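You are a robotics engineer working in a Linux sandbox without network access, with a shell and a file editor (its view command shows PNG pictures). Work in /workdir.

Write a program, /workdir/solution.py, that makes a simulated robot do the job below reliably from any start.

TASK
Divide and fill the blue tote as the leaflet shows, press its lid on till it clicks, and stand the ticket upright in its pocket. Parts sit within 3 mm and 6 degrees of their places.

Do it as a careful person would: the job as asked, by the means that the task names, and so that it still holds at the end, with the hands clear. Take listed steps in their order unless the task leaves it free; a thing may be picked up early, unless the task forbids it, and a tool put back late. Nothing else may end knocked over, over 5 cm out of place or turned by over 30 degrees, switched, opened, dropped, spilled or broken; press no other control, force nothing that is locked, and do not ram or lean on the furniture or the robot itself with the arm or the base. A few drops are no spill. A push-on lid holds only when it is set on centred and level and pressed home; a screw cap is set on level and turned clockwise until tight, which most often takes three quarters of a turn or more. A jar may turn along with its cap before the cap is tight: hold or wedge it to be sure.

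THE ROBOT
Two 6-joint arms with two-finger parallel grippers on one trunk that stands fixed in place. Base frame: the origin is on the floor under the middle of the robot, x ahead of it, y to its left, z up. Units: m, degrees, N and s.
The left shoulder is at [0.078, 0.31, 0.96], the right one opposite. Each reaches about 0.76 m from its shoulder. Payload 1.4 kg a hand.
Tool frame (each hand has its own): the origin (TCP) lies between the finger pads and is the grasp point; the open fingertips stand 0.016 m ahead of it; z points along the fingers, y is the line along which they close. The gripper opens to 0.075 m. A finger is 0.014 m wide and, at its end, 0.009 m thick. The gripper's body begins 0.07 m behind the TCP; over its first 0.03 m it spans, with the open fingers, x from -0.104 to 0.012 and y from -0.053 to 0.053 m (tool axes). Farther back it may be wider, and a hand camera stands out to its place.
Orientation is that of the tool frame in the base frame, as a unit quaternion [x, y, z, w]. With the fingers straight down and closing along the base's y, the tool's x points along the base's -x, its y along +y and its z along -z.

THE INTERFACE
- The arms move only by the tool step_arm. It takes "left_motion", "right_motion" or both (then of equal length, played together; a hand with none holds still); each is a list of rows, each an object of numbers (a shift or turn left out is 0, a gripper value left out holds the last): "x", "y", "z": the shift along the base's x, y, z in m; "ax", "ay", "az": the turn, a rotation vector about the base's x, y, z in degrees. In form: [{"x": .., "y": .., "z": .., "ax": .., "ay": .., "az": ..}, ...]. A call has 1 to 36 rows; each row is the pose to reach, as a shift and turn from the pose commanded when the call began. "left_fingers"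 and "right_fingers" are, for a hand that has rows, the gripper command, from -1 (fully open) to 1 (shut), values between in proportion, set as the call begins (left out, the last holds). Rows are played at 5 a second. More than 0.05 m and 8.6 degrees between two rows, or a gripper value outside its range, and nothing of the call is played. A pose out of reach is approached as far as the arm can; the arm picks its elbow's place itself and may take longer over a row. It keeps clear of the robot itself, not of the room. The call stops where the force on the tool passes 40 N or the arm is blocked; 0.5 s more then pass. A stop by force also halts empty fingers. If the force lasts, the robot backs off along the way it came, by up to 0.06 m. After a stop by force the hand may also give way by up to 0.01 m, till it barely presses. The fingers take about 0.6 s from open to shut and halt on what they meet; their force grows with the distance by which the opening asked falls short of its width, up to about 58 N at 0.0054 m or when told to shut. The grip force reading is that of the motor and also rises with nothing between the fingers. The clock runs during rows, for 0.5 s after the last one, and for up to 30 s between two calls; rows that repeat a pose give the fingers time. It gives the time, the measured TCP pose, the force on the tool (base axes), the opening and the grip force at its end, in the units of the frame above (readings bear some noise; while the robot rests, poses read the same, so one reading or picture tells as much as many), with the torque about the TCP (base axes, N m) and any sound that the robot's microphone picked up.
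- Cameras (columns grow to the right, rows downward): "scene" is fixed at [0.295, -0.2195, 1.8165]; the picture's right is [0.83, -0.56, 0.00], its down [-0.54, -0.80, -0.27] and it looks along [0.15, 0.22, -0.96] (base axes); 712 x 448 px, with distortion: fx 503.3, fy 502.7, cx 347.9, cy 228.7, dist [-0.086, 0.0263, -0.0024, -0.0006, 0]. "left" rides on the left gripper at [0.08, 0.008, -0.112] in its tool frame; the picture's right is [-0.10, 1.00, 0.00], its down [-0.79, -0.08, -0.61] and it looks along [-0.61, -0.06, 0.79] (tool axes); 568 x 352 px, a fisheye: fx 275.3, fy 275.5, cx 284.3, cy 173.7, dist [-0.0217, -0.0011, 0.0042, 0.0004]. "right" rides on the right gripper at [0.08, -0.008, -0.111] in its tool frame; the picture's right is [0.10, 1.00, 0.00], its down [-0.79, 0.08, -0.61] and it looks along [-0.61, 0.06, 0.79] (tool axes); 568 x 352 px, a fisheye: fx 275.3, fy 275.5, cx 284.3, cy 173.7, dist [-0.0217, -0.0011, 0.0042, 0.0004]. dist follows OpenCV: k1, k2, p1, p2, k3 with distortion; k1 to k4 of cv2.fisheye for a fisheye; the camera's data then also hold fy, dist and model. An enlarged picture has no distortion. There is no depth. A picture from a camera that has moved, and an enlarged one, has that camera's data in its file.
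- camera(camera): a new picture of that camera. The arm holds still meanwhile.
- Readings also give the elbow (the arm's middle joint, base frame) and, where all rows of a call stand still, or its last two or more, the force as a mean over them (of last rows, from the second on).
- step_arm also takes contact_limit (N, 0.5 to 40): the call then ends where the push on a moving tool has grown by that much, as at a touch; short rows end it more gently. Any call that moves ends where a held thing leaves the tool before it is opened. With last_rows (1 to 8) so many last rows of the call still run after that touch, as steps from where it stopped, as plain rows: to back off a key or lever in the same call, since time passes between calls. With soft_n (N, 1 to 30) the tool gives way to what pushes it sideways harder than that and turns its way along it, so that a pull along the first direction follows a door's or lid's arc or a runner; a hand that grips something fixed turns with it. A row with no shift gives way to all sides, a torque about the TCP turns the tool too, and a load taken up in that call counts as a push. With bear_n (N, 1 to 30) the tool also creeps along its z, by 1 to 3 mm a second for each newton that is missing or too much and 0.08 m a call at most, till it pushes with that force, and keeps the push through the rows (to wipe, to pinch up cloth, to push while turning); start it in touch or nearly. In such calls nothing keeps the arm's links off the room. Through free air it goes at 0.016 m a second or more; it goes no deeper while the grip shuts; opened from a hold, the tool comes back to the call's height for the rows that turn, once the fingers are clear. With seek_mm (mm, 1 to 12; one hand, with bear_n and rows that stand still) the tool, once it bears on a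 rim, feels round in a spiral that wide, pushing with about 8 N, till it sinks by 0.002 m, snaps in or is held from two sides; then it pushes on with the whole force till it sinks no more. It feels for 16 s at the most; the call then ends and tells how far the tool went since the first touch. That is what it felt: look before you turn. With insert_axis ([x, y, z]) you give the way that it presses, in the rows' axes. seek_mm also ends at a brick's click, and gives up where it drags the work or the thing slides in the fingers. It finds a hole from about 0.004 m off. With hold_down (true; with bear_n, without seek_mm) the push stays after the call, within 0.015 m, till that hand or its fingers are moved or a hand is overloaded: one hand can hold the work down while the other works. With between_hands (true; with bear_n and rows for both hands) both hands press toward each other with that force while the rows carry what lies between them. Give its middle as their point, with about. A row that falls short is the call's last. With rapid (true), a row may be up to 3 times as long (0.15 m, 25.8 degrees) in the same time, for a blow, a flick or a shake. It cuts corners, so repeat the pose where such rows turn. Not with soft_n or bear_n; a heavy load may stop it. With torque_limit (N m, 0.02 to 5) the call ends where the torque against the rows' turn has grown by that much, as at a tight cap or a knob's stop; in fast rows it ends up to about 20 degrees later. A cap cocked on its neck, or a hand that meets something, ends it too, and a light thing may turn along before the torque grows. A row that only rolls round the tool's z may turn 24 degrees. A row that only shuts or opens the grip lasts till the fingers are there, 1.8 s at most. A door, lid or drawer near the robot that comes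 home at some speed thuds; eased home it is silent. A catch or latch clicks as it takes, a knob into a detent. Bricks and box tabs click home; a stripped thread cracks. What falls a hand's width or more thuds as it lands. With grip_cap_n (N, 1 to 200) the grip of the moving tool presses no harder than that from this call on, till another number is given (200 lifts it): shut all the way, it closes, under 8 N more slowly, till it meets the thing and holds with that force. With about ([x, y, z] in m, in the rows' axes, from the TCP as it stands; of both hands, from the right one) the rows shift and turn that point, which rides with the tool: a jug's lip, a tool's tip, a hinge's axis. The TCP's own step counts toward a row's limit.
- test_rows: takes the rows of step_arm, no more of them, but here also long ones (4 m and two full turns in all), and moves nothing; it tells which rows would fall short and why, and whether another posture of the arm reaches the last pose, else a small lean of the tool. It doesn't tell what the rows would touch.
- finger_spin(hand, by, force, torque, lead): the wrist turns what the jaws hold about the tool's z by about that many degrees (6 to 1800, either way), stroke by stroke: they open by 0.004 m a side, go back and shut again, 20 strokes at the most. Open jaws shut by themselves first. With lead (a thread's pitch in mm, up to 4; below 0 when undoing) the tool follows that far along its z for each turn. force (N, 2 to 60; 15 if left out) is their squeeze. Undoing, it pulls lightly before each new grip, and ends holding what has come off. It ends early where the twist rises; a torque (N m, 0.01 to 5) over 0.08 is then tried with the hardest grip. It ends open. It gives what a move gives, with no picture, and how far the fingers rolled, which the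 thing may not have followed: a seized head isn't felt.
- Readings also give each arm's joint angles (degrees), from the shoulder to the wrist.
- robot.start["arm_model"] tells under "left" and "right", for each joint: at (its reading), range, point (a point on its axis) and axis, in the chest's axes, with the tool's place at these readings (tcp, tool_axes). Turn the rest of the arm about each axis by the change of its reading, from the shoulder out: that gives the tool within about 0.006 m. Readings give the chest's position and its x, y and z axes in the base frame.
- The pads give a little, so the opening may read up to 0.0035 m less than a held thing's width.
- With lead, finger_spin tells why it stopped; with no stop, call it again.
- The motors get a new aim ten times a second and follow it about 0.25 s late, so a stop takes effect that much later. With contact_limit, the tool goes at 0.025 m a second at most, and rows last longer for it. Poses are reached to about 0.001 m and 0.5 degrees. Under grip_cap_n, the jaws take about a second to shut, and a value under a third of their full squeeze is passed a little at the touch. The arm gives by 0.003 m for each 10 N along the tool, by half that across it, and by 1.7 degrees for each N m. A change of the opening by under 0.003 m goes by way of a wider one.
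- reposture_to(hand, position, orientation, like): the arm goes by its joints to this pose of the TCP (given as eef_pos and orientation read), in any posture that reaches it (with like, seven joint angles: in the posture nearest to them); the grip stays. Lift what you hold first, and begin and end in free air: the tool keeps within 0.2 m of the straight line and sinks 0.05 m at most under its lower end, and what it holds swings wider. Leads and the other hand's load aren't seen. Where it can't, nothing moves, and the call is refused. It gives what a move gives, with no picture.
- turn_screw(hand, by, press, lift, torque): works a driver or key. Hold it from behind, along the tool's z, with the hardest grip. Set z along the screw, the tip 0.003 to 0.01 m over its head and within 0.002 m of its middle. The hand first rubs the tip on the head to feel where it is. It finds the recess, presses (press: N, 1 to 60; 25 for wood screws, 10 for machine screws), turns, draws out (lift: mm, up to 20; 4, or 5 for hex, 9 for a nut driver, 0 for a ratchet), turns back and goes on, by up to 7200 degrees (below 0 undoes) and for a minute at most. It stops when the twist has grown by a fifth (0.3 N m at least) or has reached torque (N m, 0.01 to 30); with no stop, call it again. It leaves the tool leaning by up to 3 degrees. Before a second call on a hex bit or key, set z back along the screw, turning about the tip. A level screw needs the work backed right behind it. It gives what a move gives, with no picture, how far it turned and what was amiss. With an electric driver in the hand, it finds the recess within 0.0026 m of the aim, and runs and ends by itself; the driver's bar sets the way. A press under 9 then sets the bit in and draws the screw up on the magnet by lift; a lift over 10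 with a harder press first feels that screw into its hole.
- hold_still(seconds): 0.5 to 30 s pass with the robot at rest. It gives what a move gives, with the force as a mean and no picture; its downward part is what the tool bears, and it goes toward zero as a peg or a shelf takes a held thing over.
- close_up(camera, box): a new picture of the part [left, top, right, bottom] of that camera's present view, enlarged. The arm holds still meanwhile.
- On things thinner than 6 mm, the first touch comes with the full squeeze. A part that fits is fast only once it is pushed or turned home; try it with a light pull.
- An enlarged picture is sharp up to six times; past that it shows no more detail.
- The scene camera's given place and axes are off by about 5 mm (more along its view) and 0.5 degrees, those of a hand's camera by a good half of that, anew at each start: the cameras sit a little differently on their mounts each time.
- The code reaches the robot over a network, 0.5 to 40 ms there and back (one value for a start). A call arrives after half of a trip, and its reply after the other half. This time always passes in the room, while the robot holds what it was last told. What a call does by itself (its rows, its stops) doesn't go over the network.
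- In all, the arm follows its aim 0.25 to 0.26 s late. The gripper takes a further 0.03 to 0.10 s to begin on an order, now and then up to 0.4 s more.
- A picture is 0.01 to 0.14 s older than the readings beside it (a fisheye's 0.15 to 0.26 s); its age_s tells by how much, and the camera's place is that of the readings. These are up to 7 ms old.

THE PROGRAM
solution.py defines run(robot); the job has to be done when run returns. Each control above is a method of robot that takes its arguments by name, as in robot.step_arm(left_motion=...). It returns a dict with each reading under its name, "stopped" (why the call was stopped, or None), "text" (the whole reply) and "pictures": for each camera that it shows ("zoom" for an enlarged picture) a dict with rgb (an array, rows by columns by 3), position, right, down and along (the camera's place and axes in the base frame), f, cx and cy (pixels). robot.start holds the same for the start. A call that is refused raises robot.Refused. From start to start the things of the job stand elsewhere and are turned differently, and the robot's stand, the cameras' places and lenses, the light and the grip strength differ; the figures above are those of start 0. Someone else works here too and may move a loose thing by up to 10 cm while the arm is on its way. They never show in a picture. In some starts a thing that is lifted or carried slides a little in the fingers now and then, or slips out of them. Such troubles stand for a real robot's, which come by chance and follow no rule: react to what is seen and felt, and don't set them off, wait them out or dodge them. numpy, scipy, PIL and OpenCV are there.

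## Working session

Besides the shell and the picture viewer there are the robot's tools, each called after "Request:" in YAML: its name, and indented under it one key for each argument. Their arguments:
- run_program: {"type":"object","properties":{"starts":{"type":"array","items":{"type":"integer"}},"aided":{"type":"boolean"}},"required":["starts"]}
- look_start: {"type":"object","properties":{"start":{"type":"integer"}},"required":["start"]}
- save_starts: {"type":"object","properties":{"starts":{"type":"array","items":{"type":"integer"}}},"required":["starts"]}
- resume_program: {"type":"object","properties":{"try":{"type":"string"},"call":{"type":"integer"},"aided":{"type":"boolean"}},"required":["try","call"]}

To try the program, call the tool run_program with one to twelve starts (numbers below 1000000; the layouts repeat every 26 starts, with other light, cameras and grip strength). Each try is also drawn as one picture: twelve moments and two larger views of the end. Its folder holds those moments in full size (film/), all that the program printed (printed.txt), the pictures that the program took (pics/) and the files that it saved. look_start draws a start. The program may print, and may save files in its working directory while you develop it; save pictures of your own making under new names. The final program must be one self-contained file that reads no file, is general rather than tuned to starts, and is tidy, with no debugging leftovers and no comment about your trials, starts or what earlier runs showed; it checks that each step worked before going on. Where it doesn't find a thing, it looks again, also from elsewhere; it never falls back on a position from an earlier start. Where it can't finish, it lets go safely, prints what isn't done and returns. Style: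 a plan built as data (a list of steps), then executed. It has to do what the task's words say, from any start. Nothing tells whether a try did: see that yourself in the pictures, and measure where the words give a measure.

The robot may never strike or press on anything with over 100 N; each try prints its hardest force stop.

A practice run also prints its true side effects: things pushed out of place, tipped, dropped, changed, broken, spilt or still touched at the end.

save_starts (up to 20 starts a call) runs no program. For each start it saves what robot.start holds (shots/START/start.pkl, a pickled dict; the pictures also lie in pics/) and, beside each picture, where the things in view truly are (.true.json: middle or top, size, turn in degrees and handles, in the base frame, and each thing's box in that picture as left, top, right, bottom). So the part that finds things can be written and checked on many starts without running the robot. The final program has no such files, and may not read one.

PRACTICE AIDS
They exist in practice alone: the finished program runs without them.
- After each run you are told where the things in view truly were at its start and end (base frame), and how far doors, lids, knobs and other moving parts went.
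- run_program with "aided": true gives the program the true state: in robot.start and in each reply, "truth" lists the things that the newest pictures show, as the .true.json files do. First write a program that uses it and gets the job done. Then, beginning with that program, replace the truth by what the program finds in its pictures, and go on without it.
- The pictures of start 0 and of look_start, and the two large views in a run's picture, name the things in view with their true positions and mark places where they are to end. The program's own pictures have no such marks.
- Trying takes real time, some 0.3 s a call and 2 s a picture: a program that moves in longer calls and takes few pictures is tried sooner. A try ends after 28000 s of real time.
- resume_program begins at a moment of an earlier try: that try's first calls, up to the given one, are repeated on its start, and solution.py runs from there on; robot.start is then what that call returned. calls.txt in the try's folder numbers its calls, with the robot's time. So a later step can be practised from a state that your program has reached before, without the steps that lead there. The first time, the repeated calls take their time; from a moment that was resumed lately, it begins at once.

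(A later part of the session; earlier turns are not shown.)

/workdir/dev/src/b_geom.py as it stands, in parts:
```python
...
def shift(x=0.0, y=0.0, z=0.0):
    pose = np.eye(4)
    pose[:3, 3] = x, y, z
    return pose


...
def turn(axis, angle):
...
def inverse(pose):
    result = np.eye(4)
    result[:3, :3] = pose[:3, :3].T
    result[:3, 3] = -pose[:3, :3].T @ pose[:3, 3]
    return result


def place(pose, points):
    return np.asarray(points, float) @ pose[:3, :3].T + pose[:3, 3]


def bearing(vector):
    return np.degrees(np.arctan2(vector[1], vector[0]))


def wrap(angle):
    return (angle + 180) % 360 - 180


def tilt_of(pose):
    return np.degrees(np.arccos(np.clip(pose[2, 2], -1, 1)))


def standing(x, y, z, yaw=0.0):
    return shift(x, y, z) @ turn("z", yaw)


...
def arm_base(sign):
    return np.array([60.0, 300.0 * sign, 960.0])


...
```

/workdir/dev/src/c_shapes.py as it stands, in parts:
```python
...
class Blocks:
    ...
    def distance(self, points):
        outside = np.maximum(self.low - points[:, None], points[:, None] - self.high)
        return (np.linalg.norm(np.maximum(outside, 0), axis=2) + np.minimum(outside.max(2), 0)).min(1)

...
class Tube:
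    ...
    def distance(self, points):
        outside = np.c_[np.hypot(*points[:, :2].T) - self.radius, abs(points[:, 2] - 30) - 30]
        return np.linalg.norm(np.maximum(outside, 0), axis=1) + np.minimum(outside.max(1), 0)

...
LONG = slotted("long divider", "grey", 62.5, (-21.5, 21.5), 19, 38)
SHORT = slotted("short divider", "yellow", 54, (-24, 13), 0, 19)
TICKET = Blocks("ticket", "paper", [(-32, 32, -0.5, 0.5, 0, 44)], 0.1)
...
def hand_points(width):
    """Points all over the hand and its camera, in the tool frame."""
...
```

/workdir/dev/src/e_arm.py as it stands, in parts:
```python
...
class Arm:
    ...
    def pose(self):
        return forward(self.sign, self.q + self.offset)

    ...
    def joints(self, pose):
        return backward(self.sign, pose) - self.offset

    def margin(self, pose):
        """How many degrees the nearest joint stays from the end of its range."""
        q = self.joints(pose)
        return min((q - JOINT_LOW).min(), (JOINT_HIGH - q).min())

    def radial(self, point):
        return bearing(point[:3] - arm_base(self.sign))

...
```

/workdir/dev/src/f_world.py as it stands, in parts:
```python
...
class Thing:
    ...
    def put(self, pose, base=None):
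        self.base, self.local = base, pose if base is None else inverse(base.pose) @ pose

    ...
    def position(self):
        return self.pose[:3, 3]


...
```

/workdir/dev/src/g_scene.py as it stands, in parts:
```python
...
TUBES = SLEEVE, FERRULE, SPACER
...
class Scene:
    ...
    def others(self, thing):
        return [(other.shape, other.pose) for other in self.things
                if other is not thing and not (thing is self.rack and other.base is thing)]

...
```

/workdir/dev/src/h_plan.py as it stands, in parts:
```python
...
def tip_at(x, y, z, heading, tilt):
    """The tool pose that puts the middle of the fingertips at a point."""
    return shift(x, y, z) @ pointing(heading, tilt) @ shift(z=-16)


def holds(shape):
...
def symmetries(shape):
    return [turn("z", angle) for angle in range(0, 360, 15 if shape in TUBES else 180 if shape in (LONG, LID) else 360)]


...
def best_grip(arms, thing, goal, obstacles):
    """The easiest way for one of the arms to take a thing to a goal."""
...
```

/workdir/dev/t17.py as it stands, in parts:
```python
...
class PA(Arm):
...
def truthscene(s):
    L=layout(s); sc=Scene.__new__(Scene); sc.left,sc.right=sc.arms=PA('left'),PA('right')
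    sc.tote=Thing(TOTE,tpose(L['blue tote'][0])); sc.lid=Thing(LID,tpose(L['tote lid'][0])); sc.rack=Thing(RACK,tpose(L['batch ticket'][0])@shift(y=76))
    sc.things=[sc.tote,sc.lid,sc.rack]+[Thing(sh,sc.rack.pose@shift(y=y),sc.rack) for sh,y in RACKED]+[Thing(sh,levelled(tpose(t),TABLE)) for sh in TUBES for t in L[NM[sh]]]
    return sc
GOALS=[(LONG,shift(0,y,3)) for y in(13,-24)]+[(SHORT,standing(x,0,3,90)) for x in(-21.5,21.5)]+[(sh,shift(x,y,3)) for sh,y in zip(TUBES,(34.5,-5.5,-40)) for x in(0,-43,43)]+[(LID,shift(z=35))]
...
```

```bash
cd /workdir/dev; cat > a.py <<'E'
from t17 import *
for s in range(26):
    sc=truthscene(s); L,R=sc.arms
    rad=lambda a,t: np.hypot(*(t.position-arm_base(a.sign))[:2])
    sh=[t for t in sc.things if t.shape is SHORT]
    far=max((t for t in sc.things if t.shape in TUBES),key=lambda t:min(rad(L,t),rad(R,t)))
    tk=[t for t in sc.things if t.shape is TICKET][0]
    print('%2d'%s,'tote',np.round(sc.tote.position[:2]),'r %.0f %.0f'%(rad(L,sc.tote),rad(R,sc.tote)),'yaw %4.0f'%bearing(sc.tote.pose[:,0]),'| lid',np.round(sc.lid.position[:2]),'r %.0f %.0f yaw %4.0f'%(rad(L,sc.lid),rad(R,sc.lid),bearing(sc.lid.pose[:,0])),
      '| rack',np.round(sc.rack.position[:2]),'rel %4.0f'%wrap(bearing(sc.rack.pose[:,1])-L.radial(sc.rack.position)),'short r %.0f %.0f tk %.0f'%(rad(L,sh[0]),rad(L,sh[1]),rad(L,tk)),'| far',far.name[:3],np.round(far.position[:2]),'%.0f'%min(rad(L,far),rad(R,far)))
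E
python3 a.py; ls ../shots/0/pics
```

```text
 0 tote [450.   4.] r 490 495 yaw   16 | lid [653.  -9.] r 669 661 yaw  -92 | rack [513. 230.] rel   23 short r 493 529 tk 389 | far red [ 596. -377.] 542
 1 tote [348. 194.] r 306 572 yaw   -6 | lid [355. -38.] r 449 395 yaw   96 | rack [387. 365.] rel  -44 short r 361 391 tk 284 | far chr [591. -56.] 584
 2 tote [372.  68.] r 389 483 yaw   -3 | lid [543.  39.] r 549 590 yaw -178 | rack [394. 262.] rel    1 short r 374 412 tk 260 | far red [ 610. -228.] 555
 3 tote [385.  44.] r 414 473 yaw  -92 | lid [551.  32.] r 559 593 yaw  -88 | rack [429. 273.] rel   21 short r 405 441 tk 300 | far red [558. -88.] 541
 4 tote [426. 149.] r 396 579 yaw  127 | lid [610. 116.] r 580 690 yaw  -79 | rack [439. 394.] rel  -24 short r 425 461 tk 322 | far bla [573.  -1.] 594
 5 tote [432. 140.] r 405 577 yaw  -90 | lid [593. 116.] r 564 676 yaw -102 | rack [457. 383.] rel  -25 short r 440 476 tk 338 | far chr [568.  -5.] 587
 6 tote [383.  71.] r 396 491 yaw   92 | lid [594.  90.] r 574 661 yaw  -90 | rack [416. 333.] rel   -0 short r 395 433 tk 281 | far red [624. -56.] 615
 7 tote [312.  48.] r 356 429 yaw  -60 | lid [507. 108.] r 486 605 yaw  -98 | rack [383. 286.] rel    6 short r 361 399 tk 248 | far bla [507. -68.] 504
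 8 tote [336. 179.] r 301 553 yaw  -68 | lid [505. 152.] r 469 634 yaw  -98 | rack [326. 347.] rel    3 short r 308 346 tk 194 | far red [531.  20.] 548
 9 tote [428. 183.] r 386 607 yaw   61 | lid [601. 103.] r 576 675 yaw  -93 | rack [513. 372.] rel   -9 short r 496 534 tk 384 | far red [ 571. -132.] 538
10 tote [482.  90.] r 472 575 yaw  -90 | lid [642. 138.] r 604 728 yaw   79 | rack [564. 336.] rel  -20 short r 541 577 tk 435 | far red [ 760. -183.] 710
11 tote [326. 147.] r 307 520 yaw  -82 | lid [500. 196.] r 452 663 yaw  -85 | rack [377. 379.] rel   -5 short r 365 402 tk 251 | far red [ 546. -106.] 523
12 tote [362. 111.] r 356 510 yaw -164 | lid [547. 141.] r 512 657 yaw  -88 | rack [463. 378.] rel  -45 short r 438 467 tk 361 | far red [544.  28.] 555
13 tote [302.  -8.] r 391 379 yaw   -6 | lid [491. 158.] r 454 629 yaw    7 | rack [421. 312.] rel    7 short r 399 437 tk 286 | far red [520.  28.] 534
14 tote [367.  -7.] r 434 424 yaw   89 | lid [544. -10.] r 575 564 yaw  -90 | rack [410. 242.] rel   12 short r 392 429 tk 281 | far chr [ 657. -237.] 600
15 tote [337.  20.] r 394 424 yaw   11 | lid [494.  40.] r 506 551 yaw  -90 | rack [444. 252.] rel  -16 short r 424 460 tk 315 | far bla [ 551. -157.] 511
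16 tote [361.  79.] r 374 484 yaw   60 | lid [557. 126.] r 527 655 yaw   -1 | rack [363. 279.] rel    1 short r 342 380 tk 228 | far red [551. -19.] 566
17 tote [405.  38.] r 433 482 yaw  177 | lid [599.  38.] r 599 636 yaw  -95 | rack [485. 246.] rel   37 short r 459 491 tk 371 | far red [591. -79.] 575
18 tote [387. 128.] r 370 539 yaw  -88 | lid [557. 147.] r 520 668 yaw  -92 | rack [484. 323.] rel  -12 short r 462 499 tk 351 | far bla [ 635. -193.] 585
19 tote [371. -31.] r 454 412 yaw  121 | lid [546.  79.] r 534 616 yaw  -93 | rack [488. 277.] rel  -16 short r 465 502 tk 356 | far bla [ 629. -331.] 570
20 tote [355. 122.] r 345 515 yaw  116 | lid [545. 142.] r 510 656 yaw  -91 | rack [403. 390.] rel  -13 short r 392 429 tk 281 | far chr [492.  10.] 520
21 tote [444. 136.] r 418 581 yaw  -72 | lid [597. 126.] r 564 685 yaw  -89 | rack [456. 379.] rel   18 short r 441 477 tk 333 | far bla [520.   0.] 549
22 tote [482. 173.] r 441 634 yaw   70 | lid [656. 165.] r 611 756 yaw  -86 | rack [509. 364.] rel    1 short r 492 530 tk 378 | far red [684. -88.] 659
23 tote [492. 178.] r 449 644 yaw  -93 | lid [662. 210.] r 609 789 yaw  -92 | rack [569. 436.] rel  -40 short r 556 587 tk 471 | far red [668.   5.] 676
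24 tote [389. 199.] r 344 598 yaw   19 | lid [560. 196.] r 511 704 yaw  -87 | rack [495. 418.] rel    1 short r 489 527 tk 375 | far red [561. -58.] 556
25 tote [436. 113.] r 420 558 yaw   77 | lid [612. 112.] r 583 689 yaw  -86 | rack [561. 315.] rel   31 short r 534 567 tk 438 | far bla [ 609. -122.] 577
000_left.json
000_left.png
000_left.true.json
000_right.json
000_right.png
000_right.true.json
000_scene.json
000_scene.png
000_scene.true.json
```

```bash
cd /workdir/dev; cat > a.py <<'E'
from t17 import *
for s in (0,9,10,18,19,22,23,24,25):
    sc=truthscene(s); L,R=sc.arms; sc.tote.put(standing(*sc.tote.position,L.radial(sc.tote.position)-15))
    sh=[t for t in sc.things if t.shape is SHORT]; P=sc.rack.pose; sc.things=[t for t in sc.things if t.shape is not LONG and t is not sh[0]]
    for rot in (0,15):
      o=''
      for d in (0,10,20,30,40):
        rel=wrap(bearing(P[:,1])-L.radial(P[:,3]))
        sc.rack.put(shift(*-d*turn('z',L.radial(sh[1].position))[:3,0])@P@turn('z',rot*np.sign(rel)))
        G=best_grip([L],sh[1],sc.tote.pose@standing(21.5,0,3,90),sc.others(sh[1]))
        o+='  %d: t%2.0f c%4.1f m%4.1f'%(d,180-tilt_of(G.hold.pose),G.cost,L.margin(sh[1].pose@G.start@G.hold.pose)) if G.cost<99 else '  %d: ---------------'%d
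      print(s,rot,o)
# reach at vertical vs elbow angle
L=PA('left')
for r in range(480,560,10): print(r,np.round(L.joints(tip_at(60+r,300,772,0,0)),1))
E
python3 a.py
```

```text
0 0   0: t20 c 3.9 m18.9  10: t10 c 3.5 m16.4  20: t10 c 3.4 m24.3  30: t10 c 3.4 m28.3  40: t10 c 3.4 m31.1
0 15   0: t10 c 3.4 m17.3  10: t10 c 3.3 m25.0  20: t10 c 3.3 m30.7  30: t10 c 3.3 m33.4  40: t10 c 3.2 m35.8
9 0   0: ---------------  10: t 0 c 4.0 m11.8  20: t10 c 3.6 m16.2  30: t10 c 3.5 m20.3  40: t10 c 3.5 m20.3
9 15   0: t 0 c 4.0 m10.6  10: t10 c 3.8 m12.9  20: t10 c 3.7 m21.6  30: t10 c 3.6 m27.6  40: t10 c 3.6 m30.5
10 0   0: ---------------  10: ---------------  20: ---------------  30: t30 c 6.3 m 6.1  40: t10 c 4.6 m14.0
10 15   0: ---------------  10: t10 c 5.2 m 2.6  20: t10 c 5.2 m 2.8  30: t20 c 4.3 m14.5  40: t20 c 4.2 m22.8
18 0   0: t10 c 3.5 m17.8  10: t10 c 3.5 m17.8  20: t10 c 3.5 m17.8  30: t10 c 3.5 m17.8  40: t10 c 3.5 m17.8
18 15   0: t10 c 3.6 m29.6  10: t10 c 3.6 m32.3  20: t10 c 3.5 m34.7  30: t10 c 3.5 m36.9  40: t10 c 3.5 m38.9
19 0   0: t10 c 3.6 m14.4  10: t10 c 3.6 m14.4  20: t10 c 3.6 m31.1  30: t10 c 3.6 m33.5  40: t10 c 3.6 m35.6
19 15   0: t10 c 3.6 m29.7  10: t10 c 3.5 m32.4  20: t10 c 3.5 m34.9  30: t10 c 3.5 m37.1  40: t10 c 3.5 m39.1
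22 0   0: ---------------  10: t10 c 3.7 m12.3  20: t10 c 3.5 m20.4  30: t10 c 3.4 m23.8  40: t10 c 3.4 m26.7
22 15   0: t20 c 4.0 m15.6  10: t10 c 3.4 m17.0  20: t10 c 3.4 m24.4  30: t10 c 3.3 m27.6  40: t10 c 3.3 m30.3
23 0   0: ---------------  10: ---------------  20: t30 c 5.1 m13.4  30: t30 c 4.9 m21.9  40: t20 c 4.6 m 9.4
23 15   0: t30 c 4.8 m21.6  10: t30 c 4.7 m28.5  20: t20 c 4.4 m10.7  30: t20 c 4.1 m20.0  40: t20 c 4.0 m27.2
24 0   0: ---------------  10: t10 c 3.6 m15.1  20: t10 c 3.4 m21.4  30: t10 c 3.4 m24.7  40: t10 c 3.4 m27.4
24 15   0: t10 c 3.7 m 9.8  10: t10 c 3.4 m19.4  20: t10 c 3.3 m25.4  30: t10 c 3.3 m28.3  40: t10 c 3.3 m30.9
25 0   0: t40 c 6.1 m20.0  10: t30 c 4.4 m15.3  20: t30 c 4.3 m23.3  30: t20 c 3.8 m17.8  40: t10 c 3.7 m 9.2
25 15   0: t20 c 4.0 m10.2  10: t20 c 3.7 m19.6  20: t20 c 3.6 m26.9  30: t10 c 3.4 m12.8  40: t10 c 3.2 m21.5
480 [-0.  73.  32.8 74.2 90.  -0. ]
490 [-0.  82.5 13.8 83.8 90.  -0. ]
500 [-0.  82.6 13.8 83.6 90.  -0. ]
510 [-0.  82.8 13.8 83.5 90.  -0. ]
520 [-0.  82.9 13.8 83.4 90.  -0. ]
530 [-0.  83.  13.8 83.2 90.  -0. ]
540 [-0.  83.1 13.8 83.1 90.  -0. ]
550 [-0.  83.3 13.8 83.  90.  -0. ]
```

```bash
cd /workdir/dev; cat > a.py <<'E'
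from t17 import *
def diag(sc,thing,goal):
    for arm in sc.arms:
        for hold in holds(thing.shape):
            turns=symmetries(thing.shape); O=sc.others(thing)
            def f(P,w):
                o=[]
                for way in turns:
                    pose=P@way@hold.pose; m=min(arm.margin(pose),arm.margin(shift(z=20)@pose)); pts=place(pose,hand_points(w))
                    d=[(sh.distance(place(inverse(at),pts)).min(),sh.name,place(inverse(pose),pts[sh.distance(place(inverse(at),pts)).argmin()])) for sh,at in O]; d=min(d,key=lambda x:x[0])
                    o.append((min(m,5)+min(d[0],5)-50*(m<0),round(m,1),round(d[0],1),d[1],np.round(d[2]),np.round(arm.joints(pose))))
                return max(o,key=lambda x:x[0])[1:]
            print(arm.side[0],round(180-tilt_of(hold.pose)),*f(thing.pose,hold.opening),'|',*f(goal,hold.width+3))
for s,stop in ((0,13),(22,6)):
    sc=truthscene(s); sc.tote.put(standing(*sc.tote.position,sc.left.radial(sc.tote.position)-15))
    for sh,g in GOALS[:stop]:
        t=min((t for t in sc.things if t.shape is sh and t.base is not sc.tote),key=lambda t:t.position[0]); t.put(sc.tote.pose@g,sc.tote)
    sh,g=GOALS[stop]; t=[t for t in sc.things if t.shape is sh and t.base is not sc.tote][0]
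    diag(sc,t,sc.tote.pose@g); print()
E
python3 a.py
```

```text
l 22 -12.0 50.4 red sleeve [  93.   -0. -104.] [ 29.  83.  14.  64. 100.  25.] | 22.7 9.8 chrome ferrule [ 6. 34. 16.] [ 40.  52.  61.  61. 112.  77.]
l 28 -12.0 36.3 red sleeve [  93.    0. -104.] [ 29.  83.  14.  58. 102.  25.] | 24.8 9.2 chrome ferrule [ 6. 34. 16.] [ 42.  51.  64.  59. 118.  79.]
l 34 -12.0 21.5 red sleeve [  93.   -0. -104.] [ 30.  84.  14.  52. 105.  24.] | 26.4 8.6 chrome ferrule [ 6. 34. 16.] [ 45.  51.  66.  58. 124.  81.]
l 40 -12.0 6.1 red sleeve [  93.   -0. -104.] [ 31.  85.  14.  45. 108.  23.] | 27.6 8.1 chrome ferrule [ 6. 34. 16.] [ 47.  51.  68.  57. 130.  83.]
l 46 -0.0 -9.5 red sleeve [  93.    0. -104.] [ 32.  79.  29.  30. 111.  22.] | 28.2 7.7 chrome ferrule [ 6. 34. 16.] [ 49.  52.  68.  56. 136.  85.]
l 52 22.6 -15.4 red sleeve [ 109.   26. -124.] [ 33.  71.  49.  12. 114.  20.] | 28.2 7.3 chrome ferrule [ 6. 33. 16.] [ 51.  53.  69.  56. 142.  88.]
r 22 -12.0 50.4 red sleeve [  93.   -0. -104.] [ 27.  83.  14.  64. 101.  27.] | 48.5 9.8 chrome ferrule [ 6. 34. 16.] [38. 43. 79. 36. 90.  0.]
r 28 -12.0 36.3 red sleeve [  93.    0. -104.] [ 28.  83.  14.  58. 104.  27.] | 51.6 9.2 chrome ferrule [ 6. 34. 16.] [38. 38. 89. 24. 90.  0.]
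r 34 -12.0 21.5 red sleeve [  93.   -0. -104.] [ 29.  84.  14.  52. 107.  27.] | 47.3 8.6 chrome ferrule [ 6. 34. 16.] [38. 34. 99. 13. 90.  0.]
r 40 -12.0 6.1 red sleeve [  93.   -0. -104.] [ 30.  85.  14.  46. 110.  26.] | 42.9 8.1 chrome ferrule [ 6. 34. 16.] [ 38.  31. 107.   2.  90.   0.]
r 46 7.6 -9.5 red sleeve [  93.    0. -104.] [ 31.  75.  36.  28. 113.  24.] | 35.4 7.7 chrome ferrule [ 6. 34. 16.] [ 38.  29. 115. -10.  90.   0.]
r 52 25.7 -15.4 red sleeve [ 109.   26. -124.] [ 32.  69.  52.  12. 116.  22.] | 28.6 7.3 chrome ferrule [ 6. 33. 16.] [ 38.  28. 121. -22.  90.   0.]

l 22 -12.0 53.0 black tube [  6. -40. -22.] [ 30.  83.  14.  76.  69. -71.] | 52.0 3.9 tote [ 6. 20. 16.] [ 13.  45.  81.  33.  83. -17.]
l 28 -12.0 49.9 black tube [  6. -44. -32.] [ 29.  83.  14.  74.  63. -71.] | 54.0 3.6 tote [ 6. 20. 16.] [ 12.  41.  91.  22.  81. -17.]
l 34 -12.0 46.7 black tube [  6. -44. -32.] [ 27.  84.  14.  73.  57. -72.] | 50.2 3.4 tote [ 6. 20. 16.] [ 12.  37.  99.  11.  79. -17.]
l 40 -12.0 43.1 black tube [  6. -46. -40.] [ 26.  84.  14.  71.  51. -72.] | 43.0 3.1 tote [ 6. 20. 16.] [ 11.  35. 107.  -0.  77. -16.]
l 46 -12.0 34.5 lid [ 109.  -26. -124.] [ 24.  85.  14.  69.  45. -72.] | 41.6 2.9 tote [ 6. 20. 16.] [  7.  36. 108.  -3.  63. -30.]
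l 52 -12.0 17.4 lid [ 109.  -26. -124.] [ 23.  86.  14.  66.  39. -72.] | 29.9 2.7 tote [ 6. 20. 16.] [  9.  33. 120. -23.  72. -14.]
l 58 -12.0 9.9 lid [ 105.  -26. -127.] [ 22.  87.  14.  64.  33. -72.] | 24.7 2.5 tote [ 6. 19. 16.] [  8.  34. 125. -35.  70. -13.]
r 22 -12.0 53.0 black tube [  6. -40. -22.] [ 21.  83.  14.  96. 108. 125.] | -12.0 3.9 tote [  6. -20.  16.] [  43.   82.   14.   90.   69. -106.]
r 28 -12.0 53.2 black tube [  6. -44. -32.] [ 22.  83.  14.  93. 116. 112.] | -12.0 3.6 tote [ 6. 20. 16.] [ 49.  82.  14.  79. 118.  79.]
r 34 -12.0 48.3 black tube [  6. -46. -40.] [ 24.  84.  14.  96. 121. 115.] | -12.0 3.4 tote [ 6. 20. 16.] [ 50.  83.  14.  78. 124.  81.]
r 40 -6.9 24.9 chrome ferrule [  6. -40. -19.] [19. 78. 26. 36. 91.  1.] | -12.0 3.1 tote [ 6. 20. 16.] [ 52.  83.  14.  78. 130.  82.]
r 46 19.2 6.6 chrome ferrule [ 106.    0. -121.] [ 21.  69.  47.  20. 103.  13.] | 6.9 -4.9 red sleeve [ 6. 28.  6.] [46. 74. 35. 24. 92.  2.]
r 52 37.4 12.7 chrome ferrule [ 109.   26. -124.] [19. 63. 64.  1. 91.  1.] | 24.1 -3.5 red sleeve [-3. 28. 11.] [ 43.  69.  51.  10.  78. -10.]
r 58 47.3 12.7 chrome ferrule [ 105.   26. -127.] [ 19.  61.  73. -12.  91.   1.] | 36.4 -3.5 red sleeve [-3. 28. 11.] [42. 65. 63. -5. 76. -9.]
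```

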